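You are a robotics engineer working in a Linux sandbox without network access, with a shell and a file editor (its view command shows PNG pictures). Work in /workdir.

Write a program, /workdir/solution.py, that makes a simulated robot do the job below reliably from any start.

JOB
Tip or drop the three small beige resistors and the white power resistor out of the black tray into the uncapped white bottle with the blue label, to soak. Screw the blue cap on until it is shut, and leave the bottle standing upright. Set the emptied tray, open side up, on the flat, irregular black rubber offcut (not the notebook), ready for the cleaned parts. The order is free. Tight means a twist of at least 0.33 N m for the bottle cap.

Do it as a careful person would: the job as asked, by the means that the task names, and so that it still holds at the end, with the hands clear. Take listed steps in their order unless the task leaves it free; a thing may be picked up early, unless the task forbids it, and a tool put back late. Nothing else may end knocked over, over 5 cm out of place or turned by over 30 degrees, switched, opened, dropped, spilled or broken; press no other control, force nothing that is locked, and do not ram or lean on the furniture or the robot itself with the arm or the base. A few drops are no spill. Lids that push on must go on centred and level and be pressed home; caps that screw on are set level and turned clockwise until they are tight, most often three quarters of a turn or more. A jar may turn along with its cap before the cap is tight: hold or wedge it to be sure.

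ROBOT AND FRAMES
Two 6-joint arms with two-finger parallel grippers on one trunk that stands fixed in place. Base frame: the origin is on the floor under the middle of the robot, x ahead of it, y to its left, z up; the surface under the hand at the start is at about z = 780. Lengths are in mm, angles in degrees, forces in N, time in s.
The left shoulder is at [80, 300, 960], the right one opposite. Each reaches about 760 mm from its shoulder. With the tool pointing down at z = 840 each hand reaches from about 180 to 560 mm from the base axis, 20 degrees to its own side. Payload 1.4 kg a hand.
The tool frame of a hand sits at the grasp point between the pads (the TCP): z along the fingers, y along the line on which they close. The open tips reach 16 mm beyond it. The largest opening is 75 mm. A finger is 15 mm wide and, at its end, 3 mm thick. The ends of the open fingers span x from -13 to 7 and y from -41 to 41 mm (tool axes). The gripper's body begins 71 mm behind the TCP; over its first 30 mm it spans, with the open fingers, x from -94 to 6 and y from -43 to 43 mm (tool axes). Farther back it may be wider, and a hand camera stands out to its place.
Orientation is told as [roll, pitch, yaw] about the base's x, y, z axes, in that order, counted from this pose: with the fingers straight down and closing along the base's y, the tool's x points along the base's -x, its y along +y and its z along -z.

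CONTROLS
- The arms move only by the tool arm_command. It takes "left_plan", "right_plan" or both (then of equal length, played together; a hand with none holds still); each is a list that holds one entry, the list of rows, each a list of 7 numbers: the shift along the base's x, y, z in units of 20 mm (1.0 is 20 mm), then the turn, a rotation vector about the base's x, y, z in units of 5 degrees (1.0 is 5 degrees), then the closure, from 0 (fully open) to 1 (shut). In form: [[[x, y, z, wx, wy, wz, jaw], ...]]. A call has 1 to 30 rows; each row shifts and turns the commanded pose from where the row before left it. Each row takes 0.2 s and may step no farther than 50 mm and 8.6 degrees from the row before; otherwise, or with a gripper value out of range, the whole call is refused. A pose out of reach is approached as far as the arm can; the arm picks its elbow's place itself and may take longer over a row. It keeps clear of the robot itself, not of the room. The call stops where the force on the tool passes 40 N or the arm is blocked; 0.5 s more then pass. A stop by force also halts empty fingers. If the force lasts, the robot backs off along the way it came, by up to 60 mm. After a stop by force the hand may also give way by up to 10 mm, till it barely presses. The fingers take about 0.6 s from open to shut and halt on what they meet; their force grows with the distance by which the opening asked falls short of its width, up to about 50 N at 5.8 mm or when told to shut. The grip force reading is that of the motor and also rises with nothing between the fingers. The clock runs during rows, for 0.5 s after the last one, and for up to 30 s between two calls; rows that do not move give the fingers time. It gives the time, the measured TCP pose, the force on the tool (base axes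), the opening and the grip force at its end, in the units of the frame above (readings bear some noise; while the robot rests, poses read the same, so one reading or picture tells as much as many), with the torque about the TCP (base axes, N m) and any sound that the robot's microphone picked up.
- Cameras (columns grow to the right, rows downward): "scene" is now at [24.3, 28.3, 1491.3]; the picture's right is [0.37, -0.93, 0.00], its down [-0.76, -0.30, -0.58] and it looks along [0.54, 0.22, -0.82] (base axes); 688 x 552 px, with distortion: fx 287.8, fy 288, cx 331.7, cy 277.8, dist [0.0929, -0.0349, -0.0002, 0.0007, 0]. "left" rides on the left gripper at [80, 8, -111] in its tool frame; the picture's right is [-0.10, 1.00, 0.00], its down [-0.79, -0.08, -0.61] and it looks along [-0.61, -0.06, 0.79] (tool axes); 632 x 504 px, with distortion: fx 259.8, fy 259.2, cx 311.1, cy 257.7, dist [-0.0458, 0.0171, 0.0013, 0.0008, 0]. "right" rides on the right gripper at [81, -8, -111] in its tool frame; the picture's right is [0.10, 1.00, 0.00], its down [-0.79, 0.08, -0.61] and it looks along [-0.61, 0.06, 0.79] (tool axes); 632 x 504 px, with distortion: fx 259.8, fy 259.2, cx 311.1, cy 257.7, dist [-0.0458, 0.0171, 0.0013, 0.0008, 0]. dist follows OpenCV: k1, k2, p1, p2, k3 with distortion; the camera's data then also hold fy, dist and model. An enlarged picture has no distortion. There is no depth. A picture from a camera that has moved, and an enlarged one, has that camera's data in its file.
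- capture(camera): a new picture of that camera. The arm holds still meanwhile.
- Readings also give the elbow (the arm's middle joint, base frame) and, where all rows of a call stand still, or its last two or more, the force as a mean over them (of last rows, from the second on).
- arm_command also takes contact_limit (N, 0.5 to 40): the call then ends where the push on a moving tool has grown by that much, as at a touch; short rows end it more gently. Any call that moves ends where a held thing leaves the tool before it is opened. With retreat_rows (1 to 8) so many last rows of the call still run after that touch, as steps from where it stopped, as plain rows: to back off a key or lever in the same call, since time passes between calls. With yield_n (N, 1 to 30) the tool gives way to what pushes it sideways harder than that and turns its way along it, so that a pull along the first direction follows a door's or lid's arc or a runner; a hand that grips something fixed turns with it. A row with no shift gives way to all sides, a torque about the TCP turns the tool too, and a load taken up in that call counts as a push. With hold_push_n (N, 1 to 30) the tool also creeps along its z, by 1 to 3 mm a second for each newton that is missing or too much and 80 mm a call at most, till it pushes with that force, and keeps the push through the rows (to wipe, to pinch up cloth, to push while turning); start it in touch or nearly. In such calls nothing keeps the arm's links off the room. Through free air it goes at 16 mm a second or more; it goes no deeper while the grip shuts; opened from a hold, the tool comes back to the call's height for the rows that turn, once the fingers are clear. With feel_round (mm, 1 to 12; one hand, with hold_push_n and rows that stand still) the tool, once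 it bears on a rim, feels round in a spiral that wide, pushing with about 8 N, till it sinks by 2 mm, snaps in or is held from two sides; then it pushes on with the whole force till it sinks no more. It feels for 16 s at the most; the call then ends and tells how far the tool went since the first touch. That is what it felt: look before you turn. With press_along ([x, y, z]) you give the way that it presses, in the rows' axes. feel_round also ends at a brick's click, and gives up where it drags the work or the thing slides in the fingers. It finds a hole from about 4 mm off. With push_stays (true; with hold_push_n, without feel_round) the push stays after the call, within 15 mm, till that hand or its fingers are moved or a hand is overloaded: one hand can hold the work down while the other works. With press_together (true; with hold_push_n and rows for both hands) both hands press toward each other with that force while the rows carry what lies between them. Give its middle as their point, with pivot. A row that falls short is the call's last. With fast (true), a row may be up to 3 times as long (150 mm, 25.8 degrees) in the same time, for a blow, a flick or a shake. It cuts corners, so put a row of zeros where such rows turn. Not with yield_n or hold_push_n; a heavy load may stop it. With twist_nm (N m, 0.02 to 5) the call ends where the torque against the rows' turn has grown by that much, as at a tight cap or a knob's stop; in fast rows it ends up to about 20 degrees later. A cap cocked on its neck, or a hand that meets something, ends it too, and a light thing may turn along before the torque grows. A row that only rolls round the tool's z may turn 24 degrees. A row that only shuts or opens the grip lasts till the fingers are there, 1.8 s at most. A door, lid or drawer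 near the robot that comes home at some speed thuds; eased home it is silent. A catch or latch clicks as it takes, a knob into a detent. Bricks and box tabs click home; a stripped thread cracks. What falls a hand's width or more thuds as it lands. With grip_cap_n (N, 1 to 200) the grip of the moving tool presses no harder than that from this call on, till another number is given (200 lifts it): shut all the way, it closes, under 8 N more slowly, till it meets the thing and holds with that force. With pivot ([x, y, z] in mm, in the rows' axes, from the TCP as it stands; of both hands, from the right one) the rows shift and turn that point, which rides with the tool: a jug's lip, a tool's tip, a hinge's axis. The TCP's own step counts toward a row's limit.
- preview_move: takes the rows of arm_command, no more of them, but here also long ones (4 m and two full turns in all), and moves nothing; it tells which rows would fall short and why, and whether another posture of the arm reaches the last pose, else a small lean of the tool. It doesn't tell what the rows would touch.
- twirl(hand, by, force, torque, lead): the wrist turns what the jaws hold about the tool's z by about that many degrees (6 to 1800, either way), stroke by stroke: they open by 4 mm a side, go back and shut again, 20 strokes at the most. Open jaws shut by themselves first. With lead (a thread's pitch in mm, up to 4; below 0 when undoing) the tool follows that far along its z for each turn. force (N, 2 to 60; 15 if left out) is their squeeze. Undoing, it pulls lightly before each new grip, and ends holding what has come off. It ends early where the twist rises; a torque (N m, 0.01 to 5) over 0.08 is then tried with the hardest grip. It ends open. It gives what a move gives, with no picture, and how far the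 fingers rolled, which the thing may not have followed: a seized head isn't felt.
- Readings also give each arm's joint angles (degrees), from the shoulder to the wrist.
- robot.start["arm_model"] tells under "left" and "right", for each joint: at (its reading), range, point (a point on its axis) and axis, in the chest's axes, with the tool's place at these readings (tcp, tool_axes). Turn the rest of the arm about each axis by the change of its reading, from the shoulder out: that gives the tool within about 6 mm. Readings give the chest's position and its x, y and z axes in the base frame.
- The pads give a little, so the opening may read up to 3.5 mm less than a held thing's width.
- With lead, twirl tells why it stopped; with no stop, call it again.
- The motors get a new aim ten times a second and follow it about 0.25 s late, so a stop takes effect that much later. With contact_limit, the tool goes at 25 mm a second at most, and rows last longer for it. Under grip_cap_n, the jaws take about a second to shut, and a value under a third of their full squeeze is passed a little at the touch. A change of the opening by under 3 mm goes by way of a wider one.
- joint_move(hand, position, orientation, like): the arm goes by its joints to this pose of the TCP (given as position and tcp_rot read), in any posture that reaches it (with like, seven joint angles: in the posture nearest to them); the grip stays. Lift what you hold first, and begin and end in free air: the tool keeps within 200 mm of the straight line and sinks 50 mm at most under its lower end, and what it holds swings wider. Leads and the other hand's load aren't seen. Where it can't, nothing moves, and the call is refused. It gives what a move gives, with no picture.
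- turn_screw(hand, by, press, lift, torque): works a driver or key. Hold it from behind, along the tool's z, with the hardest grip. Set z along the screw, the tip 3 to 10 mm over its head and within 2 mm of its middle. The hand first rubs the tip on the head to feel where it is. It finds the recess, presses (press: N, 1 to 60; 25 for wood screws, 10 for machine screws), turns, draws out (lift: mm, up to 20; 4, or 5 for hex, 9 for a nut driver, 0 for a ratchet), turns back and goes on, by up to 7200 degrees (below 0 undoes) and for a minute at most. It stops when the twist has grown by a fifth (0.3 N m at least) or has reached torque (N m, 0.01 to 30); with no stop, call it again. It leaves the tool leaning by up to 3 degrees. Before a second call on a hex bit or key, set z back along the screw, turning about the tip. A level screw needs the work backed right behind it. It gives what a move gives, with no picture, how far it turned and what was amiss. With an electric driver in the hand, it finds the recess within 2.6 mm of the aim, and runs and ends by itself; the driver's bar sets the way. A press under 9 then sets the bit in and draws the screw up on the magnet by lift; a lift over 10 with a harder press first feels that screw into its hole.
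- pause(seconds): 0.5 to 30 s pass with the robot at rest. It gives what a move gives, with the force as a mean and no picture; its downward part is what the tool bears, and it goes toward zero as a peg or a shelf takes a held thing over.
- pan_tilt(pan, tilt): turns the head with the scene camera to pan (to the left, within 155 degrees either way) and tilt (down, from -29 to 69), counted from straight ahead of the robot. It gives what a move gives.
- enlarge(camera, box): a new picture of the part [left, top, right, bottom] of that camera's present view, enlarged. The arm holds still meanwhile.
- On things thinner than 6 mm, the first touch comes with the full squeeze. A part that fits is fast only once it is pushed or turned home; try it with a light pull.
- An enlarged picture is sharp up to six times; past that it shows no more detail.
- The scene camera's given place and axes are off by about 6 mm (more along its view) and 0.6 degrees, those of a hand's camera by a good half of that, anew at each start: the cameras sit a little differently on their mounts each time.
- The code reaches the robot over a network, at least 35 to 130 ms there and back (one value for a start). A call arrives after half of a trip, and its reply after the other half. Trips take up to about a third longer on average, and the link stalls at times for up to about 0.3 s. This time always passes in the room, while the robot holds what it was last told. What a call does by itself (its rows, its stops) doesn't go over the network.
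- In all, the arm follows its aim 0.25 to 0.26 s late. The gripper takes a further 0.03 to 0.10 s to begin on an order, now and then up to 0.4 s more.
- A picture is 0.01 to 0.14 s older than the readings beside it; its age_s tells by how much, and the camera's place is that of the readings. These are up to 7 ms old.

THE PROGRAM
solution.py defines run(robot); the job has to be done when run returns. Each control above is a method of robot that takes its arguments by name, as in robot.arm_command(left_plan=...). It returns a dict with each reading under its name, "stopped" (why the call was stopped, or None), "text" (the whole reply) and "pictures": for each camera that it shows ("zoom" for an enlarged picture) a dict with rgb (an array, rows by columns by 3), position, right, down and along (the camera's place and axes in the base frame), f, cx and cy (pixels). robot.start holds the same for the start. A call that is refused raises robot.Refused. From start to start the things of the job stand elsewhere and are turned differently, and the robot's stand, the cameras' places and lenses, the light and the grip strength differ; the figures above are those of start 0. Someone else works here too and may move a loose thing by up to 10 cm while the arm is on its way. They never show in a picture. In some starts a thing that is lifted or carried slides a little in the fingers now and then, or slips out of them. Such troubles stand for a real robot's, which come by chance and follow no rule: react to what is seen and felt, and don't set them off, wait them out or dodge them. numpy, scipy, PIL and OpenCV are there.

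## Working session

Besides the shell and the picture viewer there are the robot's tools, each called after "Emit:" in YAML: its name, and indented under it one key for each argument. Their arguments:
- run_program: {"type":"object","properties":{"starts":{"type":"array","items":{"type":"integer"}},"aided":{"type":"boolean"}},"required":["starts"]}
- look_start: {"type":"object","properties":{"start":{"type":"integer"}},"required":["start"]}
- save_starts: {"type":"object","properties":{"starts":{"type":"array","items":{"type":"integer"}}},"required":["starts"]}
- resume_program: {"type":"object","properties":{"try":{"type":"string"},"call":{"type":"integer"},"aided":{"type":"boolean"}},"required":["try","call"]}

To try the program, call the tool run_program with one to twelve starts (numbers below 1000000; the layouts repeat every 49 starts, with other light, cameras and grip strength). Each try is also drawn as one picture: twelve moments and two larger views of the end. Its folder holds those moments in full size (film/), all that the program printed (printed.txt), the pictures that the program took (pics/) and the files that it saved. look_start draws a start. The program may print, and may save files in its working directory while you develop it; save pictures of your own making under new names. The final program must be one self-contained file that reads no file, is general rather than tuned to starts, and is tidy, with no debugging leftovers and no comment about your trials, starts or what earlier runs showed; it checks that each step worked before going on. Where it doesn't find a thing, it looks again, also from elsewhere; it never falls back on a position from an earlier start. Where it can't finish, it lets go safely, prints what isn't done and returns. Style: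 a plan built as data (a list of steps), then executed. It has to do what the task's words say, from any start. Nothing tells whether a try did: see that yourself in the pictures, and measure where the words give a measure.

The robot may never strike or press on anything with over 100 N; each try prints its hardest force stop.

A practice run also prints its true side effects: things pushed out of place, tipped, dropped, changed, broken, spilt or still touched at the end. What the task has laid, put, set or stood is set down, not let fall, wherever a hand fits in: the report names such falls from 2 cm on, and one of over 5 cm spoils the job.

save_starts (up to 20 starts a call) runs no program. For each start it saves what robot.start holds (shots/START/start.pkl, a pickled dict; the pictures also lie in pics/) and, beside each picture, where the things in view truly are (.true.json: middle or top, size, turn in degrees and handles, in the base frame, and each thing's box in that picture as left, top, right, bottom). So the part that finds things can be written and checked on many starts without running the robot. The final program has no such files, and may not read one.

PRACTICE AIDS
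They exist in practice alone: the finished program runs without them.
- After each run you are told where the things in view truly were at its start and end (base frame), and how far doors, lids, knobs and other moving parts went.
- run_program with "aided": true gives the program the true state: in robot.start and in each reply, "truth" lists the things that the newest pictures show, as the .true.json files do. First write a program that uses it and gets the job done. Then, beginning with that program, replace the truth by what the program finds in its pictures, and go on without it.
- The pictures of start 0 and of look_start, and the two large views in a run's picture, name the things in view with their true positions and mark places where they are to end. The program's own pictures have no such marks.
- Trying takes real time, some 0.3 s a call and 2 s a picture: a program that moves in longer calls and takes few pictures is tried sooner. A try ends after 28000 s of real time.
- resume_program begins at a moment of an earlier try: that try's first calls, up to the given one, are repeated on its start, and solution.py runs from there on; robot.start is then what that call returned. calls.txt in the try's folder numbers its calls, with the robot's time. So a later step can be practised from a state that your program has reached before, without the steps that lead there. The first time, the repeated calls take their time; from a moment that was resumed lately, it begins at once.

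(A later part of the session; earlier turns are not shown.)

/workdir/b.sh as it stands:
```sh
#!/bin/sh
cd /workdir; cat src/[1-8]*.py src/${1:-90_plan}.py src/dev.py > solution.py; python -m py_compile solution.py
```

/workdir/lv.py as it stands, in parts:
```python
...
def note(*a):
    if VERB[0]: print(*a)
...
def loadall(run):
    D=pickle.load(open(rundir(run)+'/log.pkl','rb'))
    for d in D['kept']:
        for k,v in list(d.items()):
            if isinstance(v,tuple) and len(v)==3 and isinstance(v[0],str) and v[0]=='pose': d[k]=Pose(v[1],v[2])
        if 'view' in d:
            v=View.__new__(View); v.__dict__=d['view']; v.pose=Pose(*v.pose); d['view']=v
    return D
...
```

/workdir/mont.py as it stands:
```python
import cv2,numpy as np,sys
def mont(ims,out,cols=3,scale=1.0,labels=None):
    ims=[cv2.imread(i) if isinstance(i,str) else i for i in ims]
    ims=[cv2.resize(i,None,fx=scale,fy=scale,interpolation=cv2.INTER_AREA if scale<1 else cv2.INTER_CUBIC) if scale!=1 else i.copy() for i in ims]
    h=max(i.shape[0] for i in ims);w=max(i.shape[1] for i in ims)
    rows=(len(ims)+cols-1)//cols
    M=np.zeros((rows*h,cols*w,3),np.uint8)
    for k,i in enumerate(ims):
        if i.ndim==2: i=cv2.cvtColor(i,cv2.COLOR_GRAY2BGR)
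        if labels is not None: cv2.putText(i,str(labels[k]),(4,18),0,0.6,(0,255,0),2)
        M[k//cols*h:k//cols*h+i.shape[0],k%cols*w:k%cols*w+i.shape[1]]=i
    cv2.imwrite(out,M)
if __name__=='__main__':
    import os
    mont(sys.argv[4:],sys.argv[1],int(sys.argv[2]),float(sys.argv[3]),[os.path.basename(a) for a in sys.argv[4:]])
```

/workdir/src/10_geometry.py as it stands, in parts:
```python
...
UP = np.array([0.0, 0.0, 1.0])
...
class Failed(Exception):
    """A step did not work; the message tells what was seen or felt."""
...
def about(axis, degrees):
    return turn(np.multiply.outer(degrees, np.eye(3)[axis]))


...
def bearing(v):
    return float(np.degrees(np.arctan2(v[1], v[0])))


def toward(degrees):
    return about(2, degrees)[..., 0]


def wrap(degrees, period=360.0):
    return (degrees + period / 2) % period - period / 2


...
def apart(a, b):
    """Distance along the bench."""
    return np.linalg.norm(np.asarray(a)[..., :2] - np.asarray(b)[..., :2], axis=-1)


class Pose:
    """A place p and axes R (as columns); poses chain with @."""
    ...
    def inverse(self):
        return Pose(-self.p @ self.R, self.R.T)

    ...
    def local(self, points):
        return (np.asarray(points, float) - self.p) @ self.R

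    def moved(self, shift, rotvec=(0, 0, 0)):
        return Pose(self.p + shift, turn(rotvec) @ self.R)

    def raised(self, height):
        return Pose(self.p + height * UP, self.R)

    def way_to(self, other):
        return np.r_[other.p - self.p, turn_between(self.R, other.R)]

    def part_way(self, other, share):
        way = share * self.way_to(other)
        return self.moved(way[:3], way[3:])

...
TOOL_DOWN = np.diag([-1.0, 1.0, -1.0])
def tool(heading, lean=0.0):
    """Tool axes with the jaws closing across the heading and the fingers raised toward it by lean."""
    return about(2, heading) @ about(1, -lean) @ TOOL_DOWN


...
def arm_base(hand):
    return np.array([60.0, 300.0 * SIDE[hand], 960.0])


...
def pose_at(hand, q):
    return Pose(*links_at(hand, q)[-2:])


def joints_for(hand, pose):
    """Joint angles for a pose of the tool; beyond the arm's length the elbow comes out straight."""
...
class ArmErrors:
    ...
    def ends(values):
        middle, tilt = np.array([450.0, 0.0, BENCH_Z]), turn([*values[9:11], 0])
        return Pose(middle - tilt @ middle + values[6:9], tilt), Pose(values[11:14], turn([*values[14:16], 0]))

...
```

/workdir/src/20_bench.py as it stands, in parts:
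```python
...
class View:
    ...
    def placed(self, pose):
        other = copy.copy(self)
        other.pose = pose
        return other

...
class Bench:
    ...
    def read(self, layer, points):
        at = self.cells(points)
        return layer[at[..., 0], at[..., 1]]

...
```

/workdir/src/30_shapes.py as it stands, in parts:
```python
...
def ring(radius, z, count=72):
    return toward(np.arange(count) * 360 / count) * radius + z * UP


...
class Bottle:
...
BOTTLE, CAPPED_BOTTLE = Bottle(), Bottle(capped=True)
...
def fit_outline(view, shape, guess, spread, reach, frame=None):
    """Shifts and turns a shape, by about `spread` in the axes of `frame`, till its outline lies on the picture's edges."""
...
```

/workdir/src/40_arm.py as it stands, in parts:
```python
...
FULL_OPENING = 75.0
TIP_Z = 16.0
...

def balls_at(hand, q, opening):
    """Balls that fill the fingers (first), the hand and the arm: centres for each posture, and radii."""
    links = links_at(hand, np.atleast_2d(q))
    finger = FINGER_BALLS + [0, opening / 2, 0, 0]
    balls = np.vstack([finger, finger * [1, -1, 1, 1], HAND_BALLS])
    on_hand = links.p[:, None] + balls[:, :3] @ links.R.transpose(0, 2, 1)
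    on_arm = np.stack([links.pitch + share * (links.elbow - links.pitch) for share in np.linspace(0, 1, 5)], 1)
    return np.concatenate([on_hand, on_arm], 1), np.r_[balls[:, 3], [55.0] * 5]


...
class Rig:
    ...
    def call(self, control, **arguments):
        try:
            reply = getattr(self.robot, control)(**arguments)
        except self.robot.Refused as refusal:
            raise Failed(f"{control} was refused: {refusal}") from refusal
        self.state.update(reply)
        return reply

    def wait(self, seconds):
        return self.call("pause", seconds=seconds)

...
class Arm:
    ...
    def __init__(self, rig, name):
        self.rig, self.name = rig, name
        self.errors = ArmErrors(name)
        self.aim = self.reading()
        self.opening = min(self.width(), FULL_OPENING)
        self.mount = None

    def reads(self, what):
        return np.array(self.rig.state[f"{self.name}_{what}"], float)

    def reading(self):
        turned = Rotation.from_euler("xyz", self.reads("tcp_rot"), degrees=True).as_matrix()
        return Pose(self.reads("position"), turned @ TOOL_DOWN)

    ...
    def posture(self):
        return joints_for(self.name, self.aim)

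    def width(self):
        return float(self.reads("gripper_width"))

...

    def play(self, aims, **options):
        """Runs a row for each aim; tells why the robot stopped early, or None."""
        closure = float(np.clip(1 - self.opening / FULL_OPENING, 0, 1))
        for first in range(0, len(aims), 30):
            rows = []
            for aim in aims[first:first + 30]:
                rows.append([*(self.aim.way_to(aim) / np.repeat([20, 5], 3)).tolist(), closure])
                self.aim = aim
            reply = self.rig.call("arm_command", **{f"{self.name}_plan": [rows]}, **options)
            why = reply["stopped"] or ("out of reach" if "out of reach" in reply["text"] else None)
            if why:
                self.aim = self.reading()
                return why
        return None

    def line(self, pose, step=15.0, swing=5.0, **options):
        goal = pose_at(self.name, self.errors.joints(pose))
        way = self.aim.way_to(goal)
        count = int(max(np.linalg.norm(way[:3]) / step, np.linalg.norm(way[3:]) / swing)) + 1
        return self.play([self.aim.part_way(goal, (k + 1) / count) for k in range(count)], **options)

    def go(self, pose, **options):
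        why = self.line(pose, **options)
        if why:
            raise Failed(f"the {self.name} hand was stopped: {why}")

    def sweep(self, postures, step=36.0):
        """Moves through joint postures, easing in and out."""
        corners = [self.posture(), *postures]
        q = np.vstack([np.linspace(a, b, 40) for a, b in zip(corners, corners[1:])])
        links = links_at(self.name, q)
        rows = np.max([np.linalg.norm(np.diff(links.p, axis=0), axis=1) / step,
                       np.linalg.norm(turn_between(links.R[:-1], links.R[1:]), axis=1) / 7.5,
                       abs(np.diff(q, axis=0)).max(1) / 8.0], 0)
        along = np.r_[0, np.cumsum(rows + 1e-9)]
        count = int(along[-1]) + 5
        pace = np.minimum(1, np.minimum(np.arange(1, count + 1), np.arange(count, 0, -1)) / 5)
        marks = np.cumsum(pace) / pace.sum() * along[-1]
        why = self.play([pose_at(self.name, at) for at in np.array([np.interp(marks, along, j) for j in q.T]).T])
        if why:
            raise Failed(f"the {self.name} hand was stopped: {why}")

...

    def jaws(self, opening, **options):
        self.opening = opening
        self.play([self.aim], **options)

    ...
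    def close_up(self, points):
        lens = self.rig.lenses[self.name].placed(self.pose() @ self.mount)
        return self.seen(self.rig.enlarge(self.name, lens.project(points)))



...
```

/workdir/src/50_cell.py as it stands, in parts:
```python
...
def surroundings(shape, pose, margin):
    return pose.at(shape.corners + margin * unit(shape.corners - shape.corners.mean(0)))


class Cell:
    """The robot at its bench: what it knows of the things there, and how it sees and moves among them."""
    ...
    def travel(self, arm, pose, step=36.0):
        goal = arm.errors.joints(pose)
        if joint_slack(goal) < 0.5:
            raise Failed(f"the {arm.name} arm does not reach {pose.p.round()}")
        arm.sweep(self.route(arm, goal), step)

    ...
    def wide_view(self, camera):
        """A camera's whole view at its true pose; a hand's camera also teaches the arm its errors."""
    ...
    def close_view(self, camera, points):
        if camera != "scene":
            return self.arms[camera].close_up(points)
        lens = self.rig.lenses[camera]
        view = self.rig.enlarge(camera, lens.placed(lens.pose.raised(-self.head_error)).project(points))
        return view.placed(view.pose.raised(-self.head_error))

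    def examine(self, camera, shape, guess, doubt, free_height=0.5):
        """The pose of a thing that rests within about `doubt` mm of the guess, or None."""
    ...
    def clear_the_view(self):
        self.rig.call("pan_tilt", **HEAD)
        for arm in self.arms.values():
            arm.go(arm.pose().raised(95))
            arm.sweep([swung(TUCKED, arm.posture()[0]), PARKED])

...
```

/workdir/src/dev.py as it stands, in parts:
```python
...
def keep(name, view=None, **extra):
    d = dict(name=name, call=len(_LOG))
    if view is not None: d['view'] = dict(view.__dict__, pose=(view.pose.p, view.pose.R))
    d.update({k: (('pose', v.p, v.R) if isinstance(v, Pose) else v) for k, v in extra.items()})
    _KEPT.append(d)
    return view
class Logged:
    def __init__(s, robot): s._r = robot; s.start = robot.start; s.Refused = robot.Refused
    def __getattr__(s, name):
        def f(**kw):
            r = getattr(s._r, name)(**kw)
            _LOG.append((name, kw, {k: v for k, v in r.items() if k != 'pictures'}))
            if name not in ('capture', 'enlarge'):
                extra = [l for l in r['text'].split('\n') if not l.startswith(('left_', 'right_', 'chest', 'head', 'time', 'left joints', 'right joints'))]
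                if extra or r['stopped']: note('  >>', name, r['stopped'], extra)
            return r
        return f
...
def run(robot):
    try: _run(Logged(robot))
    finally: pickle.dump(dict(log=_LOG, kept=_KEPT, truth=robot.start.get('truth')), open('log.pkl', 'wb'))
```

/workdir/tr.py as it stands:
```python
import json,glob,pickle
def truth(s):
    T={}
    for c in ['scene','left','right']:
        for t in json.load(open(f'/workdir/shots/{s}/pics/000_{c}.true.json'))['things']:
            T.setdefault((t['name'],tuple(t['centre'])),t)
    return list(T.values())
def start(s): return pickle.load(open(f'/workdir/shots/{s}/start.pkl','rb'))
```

```bash
cd /workdir && cat > cmd.py <<'E'
E
rm cmd.py; cat > lq.py <<'E'
from lv import *
from tr import start
D=loadall(sys.argv[1]);h=sys.argv[2]
def rd(r): return Pose(r[h+'_position'],Rotation.from_euler('xyz',r[h+'_tcp_rot'],degrees=True).as_matrix()@TOOL_DOWN)
aim=rd(D['log'][0][2])
for i,(n,kw,r) in enumerate(D['log']):
    if h+'_plan' in kw:
        for row in kw[h+'_plan'][0]: aim=aim.moved(np.array(row[:3])*20,np.array(row[3:6])*5)
        if int(sys.argv[3])<=i+1<=int(sys.argv[4]):
            q=np.delete(r[h+'_joint angles'],2)
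            print(i+1,'aim-read',rd(r).way_to(aim).round(1),'dq',(joints_for(h,aim)-q).round(1),'F',r[h+'_contact_force'],r[h+'_torque'])
E
python lq.py 8 right 68 149
```

```text
69 aim-read [-2.8  0.5 -6.3 -0.8  0.3  0.4] dq [ 0.3  0.2  0.4  0.3 -0.  -0.2] F [-1.6, -1.5, 2.6] [-0.01, 0.05, -0.05]
72 aim-read [-0.7  2.1 -6.1 -0.3  0.5  0.2] dq [ 0.1  0.8 -0.3  0.1  0.   0.2] F [-4.4, -7.8, 2.5] [0.07, -0.08, 0.06]
73 aim-read [-0.6  2.1 -2.9 -0.   0.4  0.1] dq [ 0.2  0.6 -0.4  0.2 -0.1  0.3] F [-4.2, -7.1, 2.2] [0.05, -0.1, -0.02]
74 aim-read [-0.1  2.1 -4.2  0.3  0.2  0.1] dq [ 0.1  0.9 -0.2 -0.8 -0.   0.3] F [-2.0, -2.5, 2.1] [-0.1, -0.04, 0.05]
75 aim-read [-0.3  1.5 -3.6  0.5  0.1  0.1] dq [ 0.   0.8 -0.1 -1.1 -0.   0.4] F [-2.2, -2.2, 0.5] [-0.08, 0.01, 0.05]
79 aim-read [ 0.   1.5 -4.2  0.1  0.4  0.2] dq [ 0.   0.8 -0.4 -0.3 -0.2  0.4] F [0.2, -2.4, -1.0] [0.09, -0.08, 0.01]
84 aim-read [-0.3  1.5 -1.8  0.2  0.4  0.2] dq [ 0.1  0.4 -0.3 -0.2 -0.1  0.5] F [-2.1, -3.7, 0.0] [-0.02, -0.08, -0.04]
85 aim-read [-0.2  1.2 -2.   0.4  0.4  0.3] dq [ 0.1  0.5 -0.2 -0.4 -0.2  0.6] F [-2.3, -3.9, 1.3] [-0.07, 0.04, 0.0]
86 aim-read [ 0.4  0.4 -1.8  0.5 -0.  -0. ] dq [ 0.   0.5 -0.  -1.   0.2  0.3] F [-1.6, -1.5, 1.4] [-0.14, 0.02, -0.03]
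87 aim-read [-1.8  1.  -4.8  0.2  0.1  0.1] dq [ 0.2  0.7  0.2 -1.   0.1  0.1] F [-0.2, 1.0, 0.5] [-0.03, -0.02, -0.02]
88 aim-read [-2.1 -0.5 -6.6 -0.2  0.2  0.1] dq [ 0.1  0.5  0.6 -0.8  0.1  0.1] F [-0.5, 0.3, 2.4] [-0.09, 0.07, 0.05]
89 aim-read [-2.9 -1.2 -8.9 -0.7  0.4  0. ] dq [ 0.2  0.4  0.9 -0.5  0.2 -0. ] F [0.9, -0.3, 1.7] [-0.04, 0.04, -0.01]
90 aim-read [-2.4 -2.  -9.8 -1.1  0.6  0. ] dq [ 0.2  0.3  0.9  0.1  0.1 -0.3] F [2.6, 1.4, 2.0] [-0.1, 0.07, 0.03]
91 aim-read [ -3.   -1.7 -11.2  -1.5   0.7  -0. ] dq [ 0.2  0.2  0.9  0.7  0.2 -0.3] F [0.6, 1.1, 1.4] [-0.03, 0.07, -0.03]
95 aim-read [ -2.8  -1.4 -10.5  -1.5   0.7  -0. ] dq [ 0.2  0.2  0.8  0.7  0.2 -0.3] F [1.6, 1.6, 0.4] [0.12, -0.09, -0.02]
97 aim-read [-0.3  0.1 12.5  1.  -0.8  0.1] dq [ 0.  -1.  -0.1 -0.3 -0.1 -0.1] F [-0.2, 0.8, -1.0] [-0.1, 0.02, 0.02]
98 aim-read [-0.3 -1.9  7.4  0.6 -0.4 -0.1] dq [-0.1 -1.   0.4 -0.3 -0.1  0. ] F [2.6, 4.0, -2.4] [-0.09, 0.06, 0.0]
99 aim-read [-0.3 -1.9  7.6  0.7 -0.5 -0.1] dq [-0.1 -1.   0.4 -0.3 -0.1  0. ] F [2.6, 3.5, -2.7] [-0.02, 0.02, 0.01]
100 aim-read [-1.4 -2.7 -5.3 -0.2  0.7 -0.4] dq [-0.3  0.6  0.3 -0.   0.1  0. ] F [-8.4, -0.9, -0.4] [0.08, -0.07, 0.06]
104 aim-read [-4.4 -3.5 -6.9 -0.1  0.7 -0.5] dq [-0.3  0.1  1.4 -0.8  0.   0.1] F [-2.2, 0.1, 3.3] [0.03, 0.11, 0.04]
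105 aim-read [-3.  -3.6 -4.3 -0.1  0.6 -0.5] dq [-0.4  0.2  0.7 -0.3  0.1  0.2] F [-1.5, 1.3, 1.3] [0.05, -0.01, 0.02]
109 aim-read [-1.7 -3.3 -4.7 -0.2  0.5 -0.7] dq [-0.4  0.3  0.5 -0.4  0.1  0.2] F [-3.8, 0.1, 0.9] [0.0, -0.04, 0.05]
110 aim-read [-0.6 -3.3 -3.  -0.3  0.2 -0.8] dq [-0.3  0.2  0.4 -0.4  0.3  0.3] F [-4.1, -0.4, 1.3] [0.02, 0.01, 0.0]
111 aim-read [ 0.3 -2.9 -1.7 -0.2  0.  -0.7] dq [-0.3  0.1  0.3 -0.4  0.2  0.4] F [-4.3, 0.4, 0.7] [0.03, -0.01, 0.04]
112 aim-read [-1.8 -2.9 -2.8 -0.3  0.5 -0.6] dq [-0.3  0.2  0.4 -0.1  0.3  0.3] F [5.7, 0.3, -0.4] [-0.03, 0.05, 0.05]
113 aim-read [-2.8 -2.4 -5.1 -0.2  0.9 -0.4] dq [-0.3  0.6  0.2  0.1  0.2  0.2] F [1.9, -0.3, 1.7] [0.02, 0.05, 0.07]
114 aim-read [-1.5 -2.  -4.3 -0.2  0.6 -0.3] dq [-0.2  0.5  0.2 -0.1  0.1  0.1] F [-5.2, 0.1, 1.3] [0.02, -0.04, -0.01]
115 aim-read [-0.8 -1.7 -4.  -0.1  0.1 -0.2] dq [-0.2  0.3  0.5 -0.7  0.1 -0. ] F [-5.5, -0.3, 0.6] [0.03, -0.03, -0.02]
116 aim-read [-0.2 -1.6 -3.9  0.1 -0.3 -0.1] dq [-0.2  0.1  0.9 -1.1  0.  -0. ] F [-3.2, 0.2, 1.0] [-0.05, -0.01, 0.0]
117 aim-read [-1.3 -1.5 -3.7 -0.1  0.1 -0.1] dq [-0.2  0.2  0.7 -0.7  0.1 -0. ] F [-2.3, -0.1, 1.7] [-0.1, 0.03, -0.04]
119 aim-read [ 3.1 -0.3  8.8  0.  -1.3  0.1] dq [ 0.  -1.3 -0.   0.   0.1 -0.2] F [0.8, 0.5, -1.9] [-0.01, -0.01, -0.02]
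122 aim-read [-3.  -1.5 -7.1 -0.6  0.1 -0. ] dq [ 0.3  0.2  1.  -0.7  0.3 -0.2] F [-0.2, -0.9, 2.6] [-0.04, 0.09, 0.01]
125 aim-read [-0.2  2.  -4.1 -0.6  0.3 -0.2] dq [ 0.3  0.5 -0.5  0.6  0.5 -0.1] F [-4.5, -6.9, 0.4] [0.09, -0.06, 0.05]
126 aim-read [-0.9  1.8 -3.5 -0.5  0.2 -0.1] dq [ 0.3  0.4 -0.3  0.4  0.3 -0.2] F [-5.1, -7.3, 0.7] [0.12, -0.07, -0.04]
127 aim-read [-1.2  1.  -3.5 -0.  -0.2 -0.1] dq [ 0.3  0.5  0.2 -0.7  0.3 -0.1] F [-2.0, -3.1, 1.1] [0.01, 0.04, 0.06]
128 aim-read [-2.4 -0.2 -6.1 -0.2  0.1  0. ] dq [ 0.2  0.3  0.8 -0.8  0.2 -0.1] F [-0.2, -0.7, 1.7] [-0.04, 0.04, 0.02]
129 aim-read [-2.7 -0.7 -6.4 -0.5  0.3  0.1] dq [ 0.2  0.2  0.9 -0.5  0.1 -0.1] F [-0.5, 0.8, 1.8] [-0.06, 0.08, 0.04]
130 aim-read [-2.6 -0.3 -4.9 -0.5  0.4  0.2] dq [ 0.2  0.   0.6  0.1  0.1 -0. ] F [0.9, 0.4, -2.0] [0.09, -0.05, -0.05]
135 aim-read [-1.5 -0.5 -8.6 -0.5  0.3  0.2] dq [ 0.   0.6  0.6 -0.6 -0.2  0. ] F [0.4, -0.1, 2.0] [-0.07, 0.02, 0.02]
136 aim-read [-2.9 -0.3 -6.7 -0.2  0.3  0.1] dq [ 0.2  0.3  0.8 -0.7  0.1  0.1] F [-1.4, -1.1, 4.1] [-0.08, 0.09, -0.1]
137 aim-read [-2.7 -0.4 -7.1 -0.1  0.3 -0. ] dq [ 0.3  0.5  0.8 -1.2  0.3  0.2] F [2.1, 1.8, 1.2] [-0.07, 0.06, -0.03]
138 aim-read [-1.9 -0.6 -8.8 -0.4  0.7 -0.2] dq [ 0.2  0.6  0.6 -0.5  0.4  0.3] F [-1.3, -2.1, 2.4] [-0.08, 0.04, 0.02]
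139 aim-read [ -3.    0.  -13.5  -1.    1.1  -0.2] dq [0.4 0.8 0.6 0.1 0.5 0.3] F [-1.6, 0.4, 4.0] [-0.1, 0.0, 0.01]
140 aim-read [ -2.7  -0.8 -18.4  -1.8   1.6  -0.2] dq [0.2 1.  0.6 0.7 0.4 0.2] F [0.1, -1.7, 2.0] [-0.1, 0.04, 0.02]
141 aim-read [ -3.   -1.2 -22.9  -2.5   2.1  -0.3] dq [0.3 1.2 0.6 1.5 0.5 0.1] F [-1.6, -3.0, 3.4] [-0.09, 0.04, 0.01]
142 aim-read [ -2.7  -2.1 -27.7  -3.3   2.4  -0.2] dq [0.3 1.3 0.6 2.2 0.5 0. ] F [-3.1, -3.5, 3.7] [-0.03, -0.03, 0.02]
146 aim-read [ -3.4  -2.2 -31.4  -3.8   2.9  -0.3] dq [0.3 1.4 0.7 2.7 0.5 0.1] F [-0.3, -0.2, -0.2] [0.04, -0.06, 0.02]
148 aim-read [-1.8  0.1 12.1 -2.5  2.  -0.3] dq [ 0.3 -3.4 -1.2  7.7  0.6  0.1] F [1.6, 1.1, -3.1] [0.02, -0.07, 0.0]
149 aim-read [-0.7 -1.3  5.9 -2.8  2.1 -0.3] dq [ 0.2 -3.6 -0.4  7.5  0.5  0.1] F [2.1, 2.7, -5.8] [0.08, -0.12, 0.02]
```

```bash
cd /workdir && cat > src/x7.py <<'E'
def run(robot):
    cell=Cell(robot); cell.clear_the_view(); a=cell.arms['right']; rig=cell.rig
    rq=lambda: joints_for('right',a.reading())
    for q0 in ([0,30,105,-45,90,0],[0,25,75,75,90,30]):
        q0=np.array(q0,float); a.sweep([q0]); note('POSTURE',q0)
        for d,n in [(3,4),(3.3,1),(3.6,1),(3.9,1),(3.5,1),(3.1,1),(2.7,1),(2.3,1),(1.9,1),(1.5,1),(0.5,1),(-2.5,4),(-2.8,1),(0,1),(0.3,1),(-2,4)]:
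            s=a.posture(); b=rq()
            a.play([pose_at('right',q) for q in np.linspace(s,q0+d,n+1)[1:]]); c=rq(); rig.wait(1)
            note(d,n,'moved',(c-b).round(2).tolist(),'lag',(q0+d-c).round(2).tolist(),'creep',(rq()-c).round(2).tolist())
    r=a.reading()
    try:
        t=rig.state['time_s']; rig.call('joint_move',hand='right',position=a.reads('position').tolist(),orientation=a.reads('tcp_rot').tolist()); note('jm',r.way_to(a.reading()),rig.state['time_s']-t)
    except Failed as e: note(e)
E
./b.sh x7
```

```text
(no output)
```

Emit:
run_program:
  starts: [16,6]

```text
start 16: the program crashed; ended at 55 s after 33 calls; force stops 0; side effects: none; picture: runs/009_start16/film.png
truly, at the start (base frame, mm): small resistor middle [527.0, -185.0, 788.0], turned 119.0 degrees; alcohol bottle middle [443.0, 219.0, 852.0], turned 115.0 degrees; small resistor middle [505.0, -197.0, 788.0], turned 119.0 degrees; small resistor middle [462.0, -222.0, 788.0], turned 119.0 degrees; power resistor middle [484.0, -209.0, 789.0], turned 119.0 degrees; screw tray middle [488.0, -207.0, 788.0], turned 119.0 degrees; antistatic rubber offcut middle [455.0, -24.0, 781.0], turned -90.0 degrees; bottle cap middle [520.0, 160.0, 787.0], turned -90.0 degrees; empty antistatic bag middle [500.0, -38.0, 784.0], turned -52.0 degrees; nine volt battery middle [710.0, -232.0, 804.0], turned -102.0 degrees; marker pen middle [695.0, 108.0, 789.0], turned 28.0 degrees; notebook middle [770.0, 298.0, 786.0], turned -77.0 degrees; glass fuse middle [680.0, -600.0, 783.0], turned -20.0 degrees; cross screwdriver middle [780.0, -102.0, 795.0], turned -28.0 degrees
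truly, at the end (base frame, mm): small resistor middle [527.0, -185.0, 788.0], turned 119.0 degrees; alcohol bottle middle [443.0, 219.0, 852.0], turned 115.0 degrees; small resistor middle [505.0, -197.0, 788.0], turned 119.0 degrees; small resistor middle [462.0, -222.0, 788.0], turned 119.0 degrees; power resistor middle [484.0, -209.0, 789.0], turned 119.0 degrees; screw tray middle [488.0, -207.0, 788.0], turned 119.0 degrees; antistatic rubber offcut middle [455.0, -24.0, 781.0], turned -90.0 degrees; nine volt battery middle [710.0, -232.0, 804.0], turned -102.0 degrees; lithium cell middle [847.0, -333.0, 794.0], turned -86.0 degrees; lithium cell middle [849.0, -358.0, 794.0], turned -86.0 degrees; cell tray middle [850.0, -370.0, 788.0], turned -86.0 degrees; cross screwdriver middle [780.0, -102.0, 795.0], turned -28.0 degrees; insulating tape middle [930.0, -182.0, 789.0], turned -90.0 degrees; pliers middle [773.0, 16.0, 788.0], turned 18.0 degrees; lab beaker middle [1040.0, -350.0, 827.0], turned -90.0 degrees; empty antistatic bag middle [500.0, -38.0, 784.0], turned -52.0 degrees
Traceback (most recent call last):
  File "solution.py", line 751, in call
    reply = getattr(self.robot, control)(**arguments)
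  File "solution.py", line 1195, in f
    r = getattr(s._r, name)(**kw)
Refused: row 1 steps farther than a row can; nothing moved

The above exception was the direct cause of the following exception:

Traceback (most recent call last):
  File "solution.py", line 1204, in run
    try: _run(Logged(robot))
         ~~~~^^^^^^^^^^^^^^^
  File "solution.py", line 1172, in run
    a.play([pose_at('right',q) for q in np.linspace(s,q0+d,n+1)[1:]]); c=rq(); rig.wait(1)
    ~~~~~~^^^^^^^^^^^^^^^^^^^^^^^^^^^^^^^^^^^^^^^^^^^^^^^^^^^^^^^^^^^
  File "solution.py", line 812, in play
    reply = self.rig.call("arm_command", **{f"{self.name}_plan": [rows]}, **options)
  File "solution.py", line 753, in call
    raise Failed(f"{control} was refused: {refusal}") from refusal
<run_path>.Failed: arm_command was refused: row 1 steps farther than a row can; nothing moved

start 6: the program crashed; ended at 55 s after 33 calls; force stops 0; side effects: none; picture: runs/009_start6/film.png
truly, at the start (base frame, mm): small resistor middle [520.0, -132.0, 788.0], turned 178.0 degrees; alcohol bottle middle [276.0, 206.0, 852.0], turned -143.0 degrees; small resistor middle [519.0, -157.0, 788.0], turned 178.0 degrees; small resistor middle [517.0, -207.0, 788.0], turned 178.0 degrees; power resistor middle [518.0, -182.0, 789.0], turned 178.0 degrees; screw tray middle [518.0, -177.0, 788.0], turned 178.0 degrees; antistatic rubber offcut middle [355.0, 15.0, 781.0], turned -90.0 degrees; bottle cap middle [420.0, 110.0, 787.0], turned -90.0 degrees; nine volt battery middle [610.0, -193.0, 804.0], turned -102.0 degrees; marker pen middle [595.0, 147.0, 789.0], turned 28.0 degrees; notebook middle [670.0, 337.0, 786.0], turned -77.0 degrees; empty antistatic bag middle [400.0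, 1.0, 784.0], turned -52.0 degrees; blackened fuse middle [570.0, -550.0, 783.0], turned 10.0 degrees; lithium cell middle [747.0, -383.0, 794.0], turned -86.0 degrees; cross screwdriver middle [680.0, -63.0, 795.0], turned -28.0 degrees; lithium cell middle [749.0, -408.0, 794.0], turned -86.0 degrees
truly, at the end (base frame, mm): small resistor middle [520.0, -132.0, 788.0], turned 178.0 degrees; alcohol bottle middle [276.0, 206.0, 852.0], turned -143.0 degrees; small resistor middle [519.0, -157.0, 788.0], turned 178.0 degrees; small resistor middle [517.0, -207.0, 788.0], turned 178.0 degrees; power resistor middle [518.0, -182.0, 789.0], turned 178.0 degrees; screw tray middle [518.0, -177.0, 788.0], turned 178.0 degrees; antistatic rubber offcut middle [355.0, 15.0, 781.0], turned -90.0 degrees; lithium cell middle [747.0, -383.0, 794.0], turned -86.0 degrees; lithium cell middle [749.0, -408.0, 794.0], turned -86.0 degrees; nine volt battery middle [610.0, -193.0, 804.0], turned -102.0 degrees; cell tray middle [750.0, -420.0, 788.0], turned -86.0 degrees; spray button middle [930.0, -140.0, 932.0], slid to -0.0 (shut 0.0, open 6.0); insulating tape middle [830.0, -143.0, 789.0], turned -90.0 degrees; lab beaker middle [940.0, -400.0, 827.0], turned -90.0 degrees; cross screwdriver middle [680.0, -63.0, 795.0], turned -28.0 degrees; alcohol spray bottle middle [930.0, -140.0, 849.0], turned -15.0 degrees
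truly, parts that move: spray button slides from 0 (shut) to 6 (open) mm: -0 at the start, -0 to -0 on the way, -0 at the end
Traceback (most recent call last):
  File "solution.py", line 751, in call
    reply = getattr(self.robot, control)(**arguments)
  File "solution.py", line 1195, in f
    r = getattr(s._r, name)(**kw)
Refused: row 1 steps farther than a row can; nothing moved

The above exception was the direct cause of the following exception:

Traceback (most recent call last):
  File "solution.py", line 1204, in run
    try: _run(Logged(robot))
         ~~~~^^^^^^^^^^^^^^^
  File "solution.py", line 1172, in run
    a.play([pose_at('right',q) for q in np.linspace(s,q0+d,n+1)[1:]]); c=rq(); rig.wait(1)
    ~~~~~~^^^^^^^^^^^^^^^^^^^^^^^^^^^^^^^^^^^^^^^^^^^^^^^^^^^^^^^^^^^
  File "solution.py", line 812, in play
    reply = self.rig.call("arm_command", **{f"{self.name}_plan": [rows]}, **options)
  File "solution.py", line 753, in call
    raise Failed(f"{control} was refused: {refusal}") from refusal
<run_path>.Failed: arm_command was refused: row 1 steps farther than a row can; nothing moved
```

```bash
cd /workdir && cat runs/009_start16/say.txt | tr -d ',' ; cat runs/009_start6/say.txt | tr -d ',' | head -18
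```

```text
[6] POSTURE [  0.  30. 105. -45.  90.   0.]
[8] 3 4 moved [2.78 2.91 3.24 2.16 2.51 2.0] lag [0.34 0.63 0.68 0.09 0.31 0.45] creep [0.0 0.01 0.04 -0.04 0.01 -0.03]
[10] 3.3 1 moved [0.22 0.21 0.62 0.25 0.08 0.31] lag [0.41 0.71 0.32 0.18 0.53 0.47] creep [0.0 -0.01 0.03 -0.02 0.0 -0.01]
[12] 3.6 1 moved [0.45 0.47 0.09 0.32 0.6 0.34] lag [0.26 0.55 0.49 0.18 0.23 0.45] creep [0.0 -0.02 0.03 -0.01 0.0 0.0]
[14] 3.9 1 moved [0.31 0.15 0.34 0.19 0.17 0.24] lag [0.25 0.72 0.42 0.3 0.36 0.5] creep [-0.03 -0.03 -0.03 0.15 -0.13 0.01]
[16] 3.5 1 moved [-0.16 0.03 -0.04 0.02 0.04 -0.05] lag [0.04 0.32 0.09 -0.28 0.04 0.14] creep [-0.04 0.01 0.05 -0.06 -0.14 -0.01]
[18] 3.1 1 moved [-0.18 -0.03 -0.11 -0.15 -0.07 -0.07] lag [-0.14 -0.06 -0.25 -0.46 -0.15 -0.18] creep [-0.01 0.03 0.03 -0.16 -0.0 -0.03]
[20] 2.7 1 moved [-0.45 -0.11 0.04 -0.72 -0.21 -0.23] lag [-0.08 -0.37 -0.72 0.02 -0.34 -0.32] creep [-0.0 0.03 -0.02 -0.01 -0.0 -0.0]
[22] 2.3 1 moved [-0.56 -0.04 -0.37 -0.07 -0.83 -0.29] lag [0.09 -0.76 -0.72 -0.3 0.09 -0.43] creep [-0.02 0.0 -0.03 0.02 -0.02 0.01]
[24] 1.9 1 moved [-0.22 -0.3 -0.32 -0.53 -0.06 -0.39] lag [-0.08 -0.86 -0.77 -0.19 -0.23 -0.45] creep [0.02 -0.02 -0.05 0.07 0.12 0.02]
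[26] 1.5 1 moved [-0.18 -0.56 -0.29 -0.53 -0.04 -0.34] lag [-0.32 -0.68 -0.83 -0.13 -0.71 -0.53] creep [-0.04 -0.02 -0.04 0.06 -0.14 0.01]
[28] 0.5 1 moved [-0.92 -1.16 -0.9 -0.86 -0.93 -1.24] lag [-0.36 -0.5 -0.89 -0.33 -0.64 -0.3] creep [0.02 0.02 -0.03 0.01 0.12 0.01]
[30] -2.5 4 moved [-3.07 -3.11 -2.91 -2.73 -3.35 -2.93] lag [-0.32 -0.4 -0.95 -0.61 -0.42 -0.38] creep [0.02 0.01 -0.03 0.02 0.12 0.01]
[32] -2.8 1 moved [-0.31 -0.12 -0.26 -0.59 -0.46 -0.48] lag [-0.33 -0.6 -0.96 -0.34 -0.39 -0.21] creep [0.02 -0.01 -0.05 0.05 0.12 0.01]
[6] POSTURE [  0.  30. 105. -45.  90.   0.]
[8] 3 4 moved [3.21 2.35 3.28 2.39 2.93 2.41] lag [-0.12 1.02 0.63 -0.25 -0.04 0.35] creep [0.02 0.08 0.18 -0.16 0.02 0.04]
[10] 3.3 1 moved [0.2 0.51 0.35 0.35 0.16 0.22] lag [-0.04 0.74 0.4 -0.14 0.08 0.4] creep [0.02 -0.02 0.02 -0.0 0.02 -0.01]
[12] 3.6 1 moved [0.26 0.11 0.21 0.37 0.42 0.28] lag [-0.02 0.95 0.47 -0.21 -0.05 0.43] creep [0.0 0.01 0.04 -0.04 0.0 -0.02]
[14] 3.9 1 moved [0.06 0.2 0.7 0.0 -0.08 0.17] lag [0.22 1.05 0.03 0.13 0.32 0.58] creep [0.12 0.01 0.2 0.01 0.21 0.03]
[16] 3.5 1 moved [-0.25 -0.01 -0.06 0.05 -0.15 0.03] lag [-0.05 0.64 -0.5 -0.33 -0.14 0.12] creep [-0.0 0.03 -0.02 -0.01 -0.0 -0.0]
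[18] 3.1 1 moved [-0.35 -0.06 -0.61 -0.04 -0.32 -0.17] lag [-0.1 0.27 -0.27 -0.68 -0.22 -0.11] creep [0.04 0.02 -0.03 0.02 0.13 0.02]
[20] 2.7 1 moved [-0.55 0.03 -0.09 -0.65 -0.81 -0.28] lag [0.02 -0.18 -0.55 -0.44 0.06 -0.25] creep [-0.02 -0.02 -0.04 0.06 -0.02 0.01]
[22] 2.3 1 moved [-0.17 -0.04 -0.27 -0.46 0.06 -0.24] lag [-0.19 -0.52 -0.64 -0.44 -0.39 -0.43] creep [-0.02 -0.02 -0.04 0.05 -0.02 0.03]
[24] 1.9 1 moved [-0.42 -0.03 -0.43 -0.49 -0.67 -0.43] lag [-0.15 -0.86 -0.57 -0.4 -0.1 -0.42] creep [-0.04 -0.04 -0.01 0.05 -0.04 0.01]
[26] 1.5 1 moved [-0.5 -0.53 -0.33 -0.41 -0.26 -0.33] lag [-0.01 -0.69 -0.62 -0.43 -0.2 -0.5] creep [-0.01 0.02 0.02 -0.14 -0.01 -0.02]
[28] 0.5 1 moved [-1.09 -0.89 -1.16 -0.88 -1.2 -1.24] lag [0.09 -0.82 -0.49 -0.42 0.01 -0.24] creep [-0.03 -0.02 -0.01 0.03 -0.03 0.01]
[30] -2.5 4 moved [-2.72 -2.77 -3.11 -2.92 -2.41 -3.06] lag [-0.16 -1.03 -0.37 -0.53 -0.55 -0.19] creep [-0.01 -0.0 0.01 -0.12 -0.02 -0.01]
[32] -2.8 1 moved [-0.35 -0.35 -0.32 -0.59 -0.68 0.01] lag [-0.1 -0.98 -0.36 -0.13 -0.16 -0.49] creep [-0.01 -0.06 -0.01 0.06 -0.01 0.01]
```

```bash
cd /workdir && python - <<'E'
s=open('src/40_arm.py').read()
a=s.index('    def play(self'); b=s.index('    def sweep(self')
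s=s[:a]+'''    def play(self, aims, **options):
        """Runs through the aims; tells why the robot stopped early, or None."""
        closure, rows = float(np.clip(1 - self.opening / FULL_OPENING, 0, 1)), []
        for aim in aims:
            row = self.aim.way_to(aim) / np.repeat([20, 5], 3)
            parts = int(max(np.linalg.norm(row[:3]) / 2.4, np.linalg.norm(row[3:]) / 1.68)) + 1
            rows += [[*(row / parts).tolist(), closure]] * parts
            self.aim = aim
        for first in range(0, len(rows), 30):
            reply = self.rig.call("arm_command", **{f"{self.name}_plan": [rows[first:first + 30]]}, **options)
            why = reply["stopped"] or ("it fell short" if "out of reach" in reply["text"] else None)
            if why:
                self.aim, self.aim_known = self.reading(), False
                return why
        return None

    def must_play(self, aims, **options):
        why = self.play(aims, **options)
        if why:
            raise Failed(f"the {self.name} hand was stopped: {why}")

    def aims_for(self, poses):
        """Aims that take the tool through true poses: each moving joint is led by its lag."""
        aim, at, aims = self.posture(), self.angles(), []
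        for q in map(self.errors.joints, poses):
            moving = abs(q - at) > 0.15
            aim, at = np.where(moving, q + np.sign(q - at) * FRICTION_LAG, aim), np.where(moving, q, at)
            aims.append(pose_at(self.name, aim))
        return aims

    def go(self, pose, step=12.0, **options):
        """Moves in a straight line and slows down at its end."""
        start = self.pose()
        way = start.way_to(pose)
        count = int(max(np.linalg.norm(way[:3]), 3 * np.linalg.norm(way[3:])) / step) + 3
        if self.slack(pose) < 1.5:
            raise Failed(f"the {self.name} arm does not reach {pose.p.round()}")
        self.must_play(self.aims_for([start.part_way(pose, share) for share in eased(count, 3)]), **options)
        note("   go", self.pose().way_to(pose))

'''+s[b:]
a=s.index('        count = int(along[-1]) + 5'); b=s.index('    def jaws(self')
s=s[:a]+'''        marks = eased(int(along[-1]) + 5, 5) * along[-1]
        self.must_play([pose_at(self.name, at) for at in np.array([np.interp(marks, along, j) for j in q.T]).T])

    def settle(self, pose, across=0.7, height=0.7, tries=6):
        """Trims the tool onto a pose. Every joint that moves adds scatter, so it moves only those that pay."""
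        weights = 1 / np.array([across, across, height, 1.2, 1.2, 1.2])
        for _ in range(tries):
            way = self.pose().way_to(pose) * weights
            note("   settle", way / weights)
            if np.linalg.norm(way) < 1.2:
                return True
            q = self.angles()
            levers = np.array([pose_at(self.name, q).way_to(pose_at(self.name, q + one)) for one in np.eye(6)]) * weights
            trims = np.array([np.linalg.pinv((levers * moving[:, None]).T) @ way * moving for moving in JOINT_CHOICES])
            left = ((trims @ levers - way) ** 2).sum(1) + JOINT_CHOICES @ ((JOINT_SCATTER * levers) ** 2).sum(1)
            trim = trims[left.argmin()]
            sense = np.sign(trim)
            slack = (0.8 * FRICTION_LAG - sense * (self.posture() - q)).clip(0, 2 * FRICTION_LAG)
            self.must_play([pose_at(self.name, self.posture() + 0.9 * trim + sense * slack)])
        return np.linalg.norm(self.pose().way_to(pose) * weights) < 1.2

'''+s[b:]
s=s.replace('''    def width(self):''','''    def angles(self):
        return joints_for(self.name, self.reading())

    def width(self):''')
s=s.replace("self.aim = self.reading()\n        self.opening","self.aim, self.aim_known = self.reading(), True\n        self.opening")
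s=s.replace('''def balls_at(''','''FRICTION_LAG = np.array([0.15, 0.7, 0.5, 0.2, 0.2, 0.4])
JOINT_SCATTER = 0.15
JOINT_CHOICES = np.array(list(np.ndindex(*[2] * 6)))[1:]


def eased(count, ramp):
    """Shares of a way at which the rows end, slower at both ends."""
    pace = np.minimum(ramp, np.minimum(np.arange(1, count + 1), np.arange(count, 0, -1)))
    return np.cumsum(pace) / pace.sum()


def balls_at(''').replace("float)\n\n\nFRICTION_LAG","float)\nFRICTION_LAG")
open('src/40_arm.py','w').write(s)

s=open('src/dev.py').read()
s=s.replace("    finally:","    except Exception:\n        import traceback; note(traceback.format_exc()); print(traceback.format_exc()[-200:])\n    finally:")
s=s.replace("class Logged:","""def truth(*names):
    for n, kw, r in reversed(_LOG):
        if 'truth' in r: return [t for t in r['truth'] if any(k in t['name'] for k in names)]
    return []
def tnote(*names): note('   TRUTH', [(t['name'][:7], t['centre'], t['yaw'], t['tilt']) for t in truth(*names)])
class Logged:""")
open('src/dev.py','w').write(s)
E
cat > src/60_resistors.py <<'E'
# ---------------------------------------------------------------- the resistors

def resistor_grips(kind, pose):
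    """Both upright grips across a lying resistor; more of it sticks out on the camera's side."""
    floor = pose.p - kind.side / 2 * UP
    behind = max(16 - kind.body / 2, -2)
    return [Pose(floor + (TIP_Z + 1.0) * UP + behind * toward(heading), tool(heading)) for heading in (pose.yaw, pose.yaw + 180)]


def pick_resistor(cell, arm, kind, pose):
    arm.jaws(kind.side + 11)
    for height, doubt in ((45, 8), (14, 3)):
        grip = max(resistor_grips(kind, pose), key=lambda each: arm.slack(each, each.raised(45)))
        if height > 20:
            cell.travel(arm, grip.raised(height))
        else:
            arm.go(grip.raised(height), step=10)
            arm.settle(grip.raised(height), 1.5, 2.0, tries=3)
        cell.wide_view(arm.name)
        pose = cell.examine(arm.name, kind, pose, doubt)
        if pose is None:
            raise Failed(f"the {kind.name} is no longer where it lay")
    grip = min(resistor_grips(kind, pose), key=lambda each: abs(wrap(each.yaw - grip.yaw)))
    arm.settle(grip.raised(14), 1.0, 2.0, tries=3)
    arm.go(grip.raised(0.5), step=5)
    arm.settle(grip, 1.0, 0.7, tries=4)
    arm.jaws(0, grip_cap_n=40)
    arm.rig.wait(0.5)
    note("gripped", arm.width(), arm.reads("grip_force"))
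    held = grip.inverse() @ pose
    arm.go(grip.raised(30), step=8)
    arm.rig.wait(0.8)
    held = resistor_in_hand(arm, kind, held)
    return held


def resistor_in_hand(arm, kind, held):
    view = arm.close_up(surroundings(kind, arm.pose() @ held, 12)).placed(arm.mount)
    fit = fit_outline(view, kind, held, [3, 0.5, 3, 0.5, 8, 0.5], 3)
    note("   in hand", arm.width(), fit.pose.p, held.way_to(fit.pose), fit.support)
    keep("held", view, fit=fit.pose, support=fit.support, shape=kind.name)
    return fit.pose if fit.support > 0.5 else held


def bottle_from_side(cell, arm, bottle, doubt):
    arm.rig.wait(0.8)
    view = arm.close_up(bottle.at(np.vstack([ring(36 + doubt, 55), ring(20 + doubt, 150 + doubt)])))
    fit = fit_outline(view, BOTTLE, bottle, [doubt] * 3 + [1.0, 1.0, 0.01], doubt)
    note("   side", fit.pose.at([0, 0, 145]) - bottle.at([0, 0, 145]), bottle.way_to(fit.pose)[3:], fit.support)
    keep("bottle", view, fit=fit.pose, support=fit.support)
    return fit.pose


def drop_resistor(cell, arm, kind, held):
    bottle = cell.places["bottle"]
    heading = bearing(bottle.p - arm_base(arm.name))

    def over_mouth(height):
        axis = held.R[:, 0] * np.sign(held.R[0, 0])
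        end = held.p + axis * kind.body / 2
        R = bottle.R @ tool(heading - bottle.yaw, 90) @ about(1, np.degrees(np.arctan2(axis[2], axis[0])))
        return Pose(bottle.at([0, 0, Bottle.HEIGHT + height]) - R @ end, R)

    def compare():
        T = truth("alcohol bottle")
        for t in truth(kind.name):
            if t["centre"][2] > 900 and T:
                true = (np.array(t["centre"]) - T[0]["centre"] - [0, 0, 73]) @ about(2, heading)
                seen = (bottle.local(arm.pose().at(held.p)) - [0, 0, 145]) @ about(2, heading - bottle.yaw)
                note("COMPARE", kind.name, "true", true, "true-seen", true - seen, t["tilt"])

    cell.travel(arm, over_mouth(35).moved(-45 * toward(heading)), step=25)
    bottle = bottle_from_side(cell, arm, bottle, 12)
    arm.go(over_mouth(18), step=10)
    for height in (14, 3):
        for _ in range(5):
            bottle = bottle_from_side(cell, arm, bottle, 5)
            if height > 10:
                held = resistor_in_hand(arm, kind, held)
            note("off", arm.pose().way_to(over_mouth(height)))
            compare()
            if apart(arm.pose().p, over_mouth(height).p) < (2.5 if height > 10 else 1.0):
                break
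            arm.settle(over_mouth(height), 0.6, 1.5)
        arm.go(over_mouth(3 if height > 10 else -6), step=5)
    arm.settle(over_mouth(-6), 1.5, 1.5, tries=2)
    bottle = bottle_from_side(cell, arm, bottle, 4)
    note("off in", arm.pose().way_to(over_mouth(-6)), arm.width())
    compare()
    keep("head", cell.close_view("scene", bottle.at(ring(40, 145))))
    arm.jaws(kind.side + 11)
    arm.rig.wait(0.5)
    tnote("resistor")
    arm.go(arm.pose().moved(30 * UP), step=10)
    arm.go(arm.pose().moved(-50 * toward(heading)))


E
./b.sh x6
```

```text
(no output)
```

Emit:
run_program:
  starts: [16,37]
  aided: true

```text
start 16: the program ran to its end; ended at 282 s after 242 calls; force stops 0; side effects: none; picture: runs/010_start16/film.png
truly, at the start (base frame, mm): small resistor middle [527.0, -185.0, 788.0], turned 119.0 degrees; alcohol bottle middle [443.0, 219.0, 852.0], turned 115.0 degrees; small resistor middle [505.0, -197.0, 788.0], turned 119.0 degrees; small resistor middle [462.0, -222.0, 788.0], turned 119.0 degrees; power resistor middle [484.0, -209.0, 789.0], turned 119.0 degrees; screw tray middle [488.0, -207.0, 788.0], turned 119.0 degrees; antistatic rubber offcut middle [455.0, -24.0, 781.0], turned -90.0 degrees; bottle cap middle [520.0, 160.0, 787.0], turned -90.0 degrees; empty antistatic bag middle [500.0, -38.0, 784.0], turned -52.0 degrees; nine volt battery middle [710.0, -232.0, 804.0], turned -102.0 degrees; marker pen middle [695.0, 108.0, 789.0], turned 28.0 degrees; notebook middle [770.0, 298.0, 786.0], turned -77.0 degrees; glass fuse middle [680.0, -600.0, 783.0], turned -20.0 degrees; cross screwdriver middle [780.0, -102.0, 795.0], turned -28.0 degrees
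truly, at the end (base frame, mm): small resistor middle [430.0, 229.0, 795.0], turned 20.0 degrees; alcohol bottle middle [443.0, 219.0, 852.0], turned 115.0 degrees; screw tray middle [497.0, -202.0, 788.0], turned 119.0 degrees; antistatic rubber offcut middle [455.0, -24.0, 781.0], turned -90.0 degrees

start 37: the program ran to its end; ended at 32 s after 24 calls; force stops 0; side effects: none; picture: runs/010_start37/film.png
truly, at the start (base frame, mm): small resistor middle [480.0, -123.0, 788.0], turned 153.0 degrees; alcohol bottle middle [382.0, 211.0, 852.0], turned 95.0 degrees; small resistor middle [469.0, -145.0, 788.0], turned 153.0 degrees; small resistor middle [446.0, -190.0, 788.0], turned 153.0 degrees; power resistor middle [458.0, -167.0, 789.0], turned 153.0 degrees; screw tray middle [460.0, -163.0, 788.0], turned 153.0 degrees; antistatic rubber offcut middle [405.0, 14.0, 781.0], turned -90.0 degrees; bottle cap middle [470.0, 160.0, 787.0], turned -90.0 degrees; nine volt battery middle [660.0, -194.0, 804.0], turned -102.0 degrees; marker pen middle [645.0, 146.0, 789.0], turned 28.0 degrees; blackened fuse middle [620.0, -500.0, 783.0], turned 10.0 degrees; empty antistatic bag middle [450.0, 0.0, 784.0], turned -52.0 degrees; notebook middle [720.0, 336.0, 786.0], turned -77.0 degrees; glass fuse middle [630.0, -600.0, 783.0], turned -20.0 degrees; lithium cell middle [797.0, -333.0, 794.0], turned -86.0 degrees; cross screwdriver middle [730.0, -64.0, 795.0], turned -28.0 degrees
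truly, at the end (base frame, mm): small resistor middle [480.0, -123.0, 788.0], turned 153.0 degrees; alcohol bottle middle [382.0, 211.0, 852.0], turned 95.0 degrees; small resistor middle [469.0, -145.0, 788.0], turned 153.0 degrees; small resistor middle [446.0, -190.0, 788.0], turned 153.0 degrees; power resistor middle [458.0, -167.0, 789.0], turned 153.0 degrees; screw tray middle [460.0, -163.0, 788.0], turned 153.0 degrees; antistatic rubber offcut middle [405.0, 14.0, 781.0], turned -90.0 degrees; empty antistatic bag middle [450.0, 0.0, 784.0], turned -52.0 degrees; bottle cap middle [470.0, 160.0, 787.0], turned -90.0 degrees; marker pen middle [645.0, 146.0, 789.0], turned 28.0 degrees; pliers middle [723.0, 54.0, 788.0], turned 18.0 degrees; cross screwdriver middle [730.0, -64.0, 795.0], turned -28.0 degrees; nine volt battery middle [660.0, -194.0, 804.0], turned -102.0 degrees
                    ~~~~~~~~~~~~~~~^^^^^^
  File "solution.py", line 276, in project
    c = self.pose.local(points)
        ^^^^^^^^^^^^^^^
AttributeError: 'NoneType' object has no attribute 'local'
```

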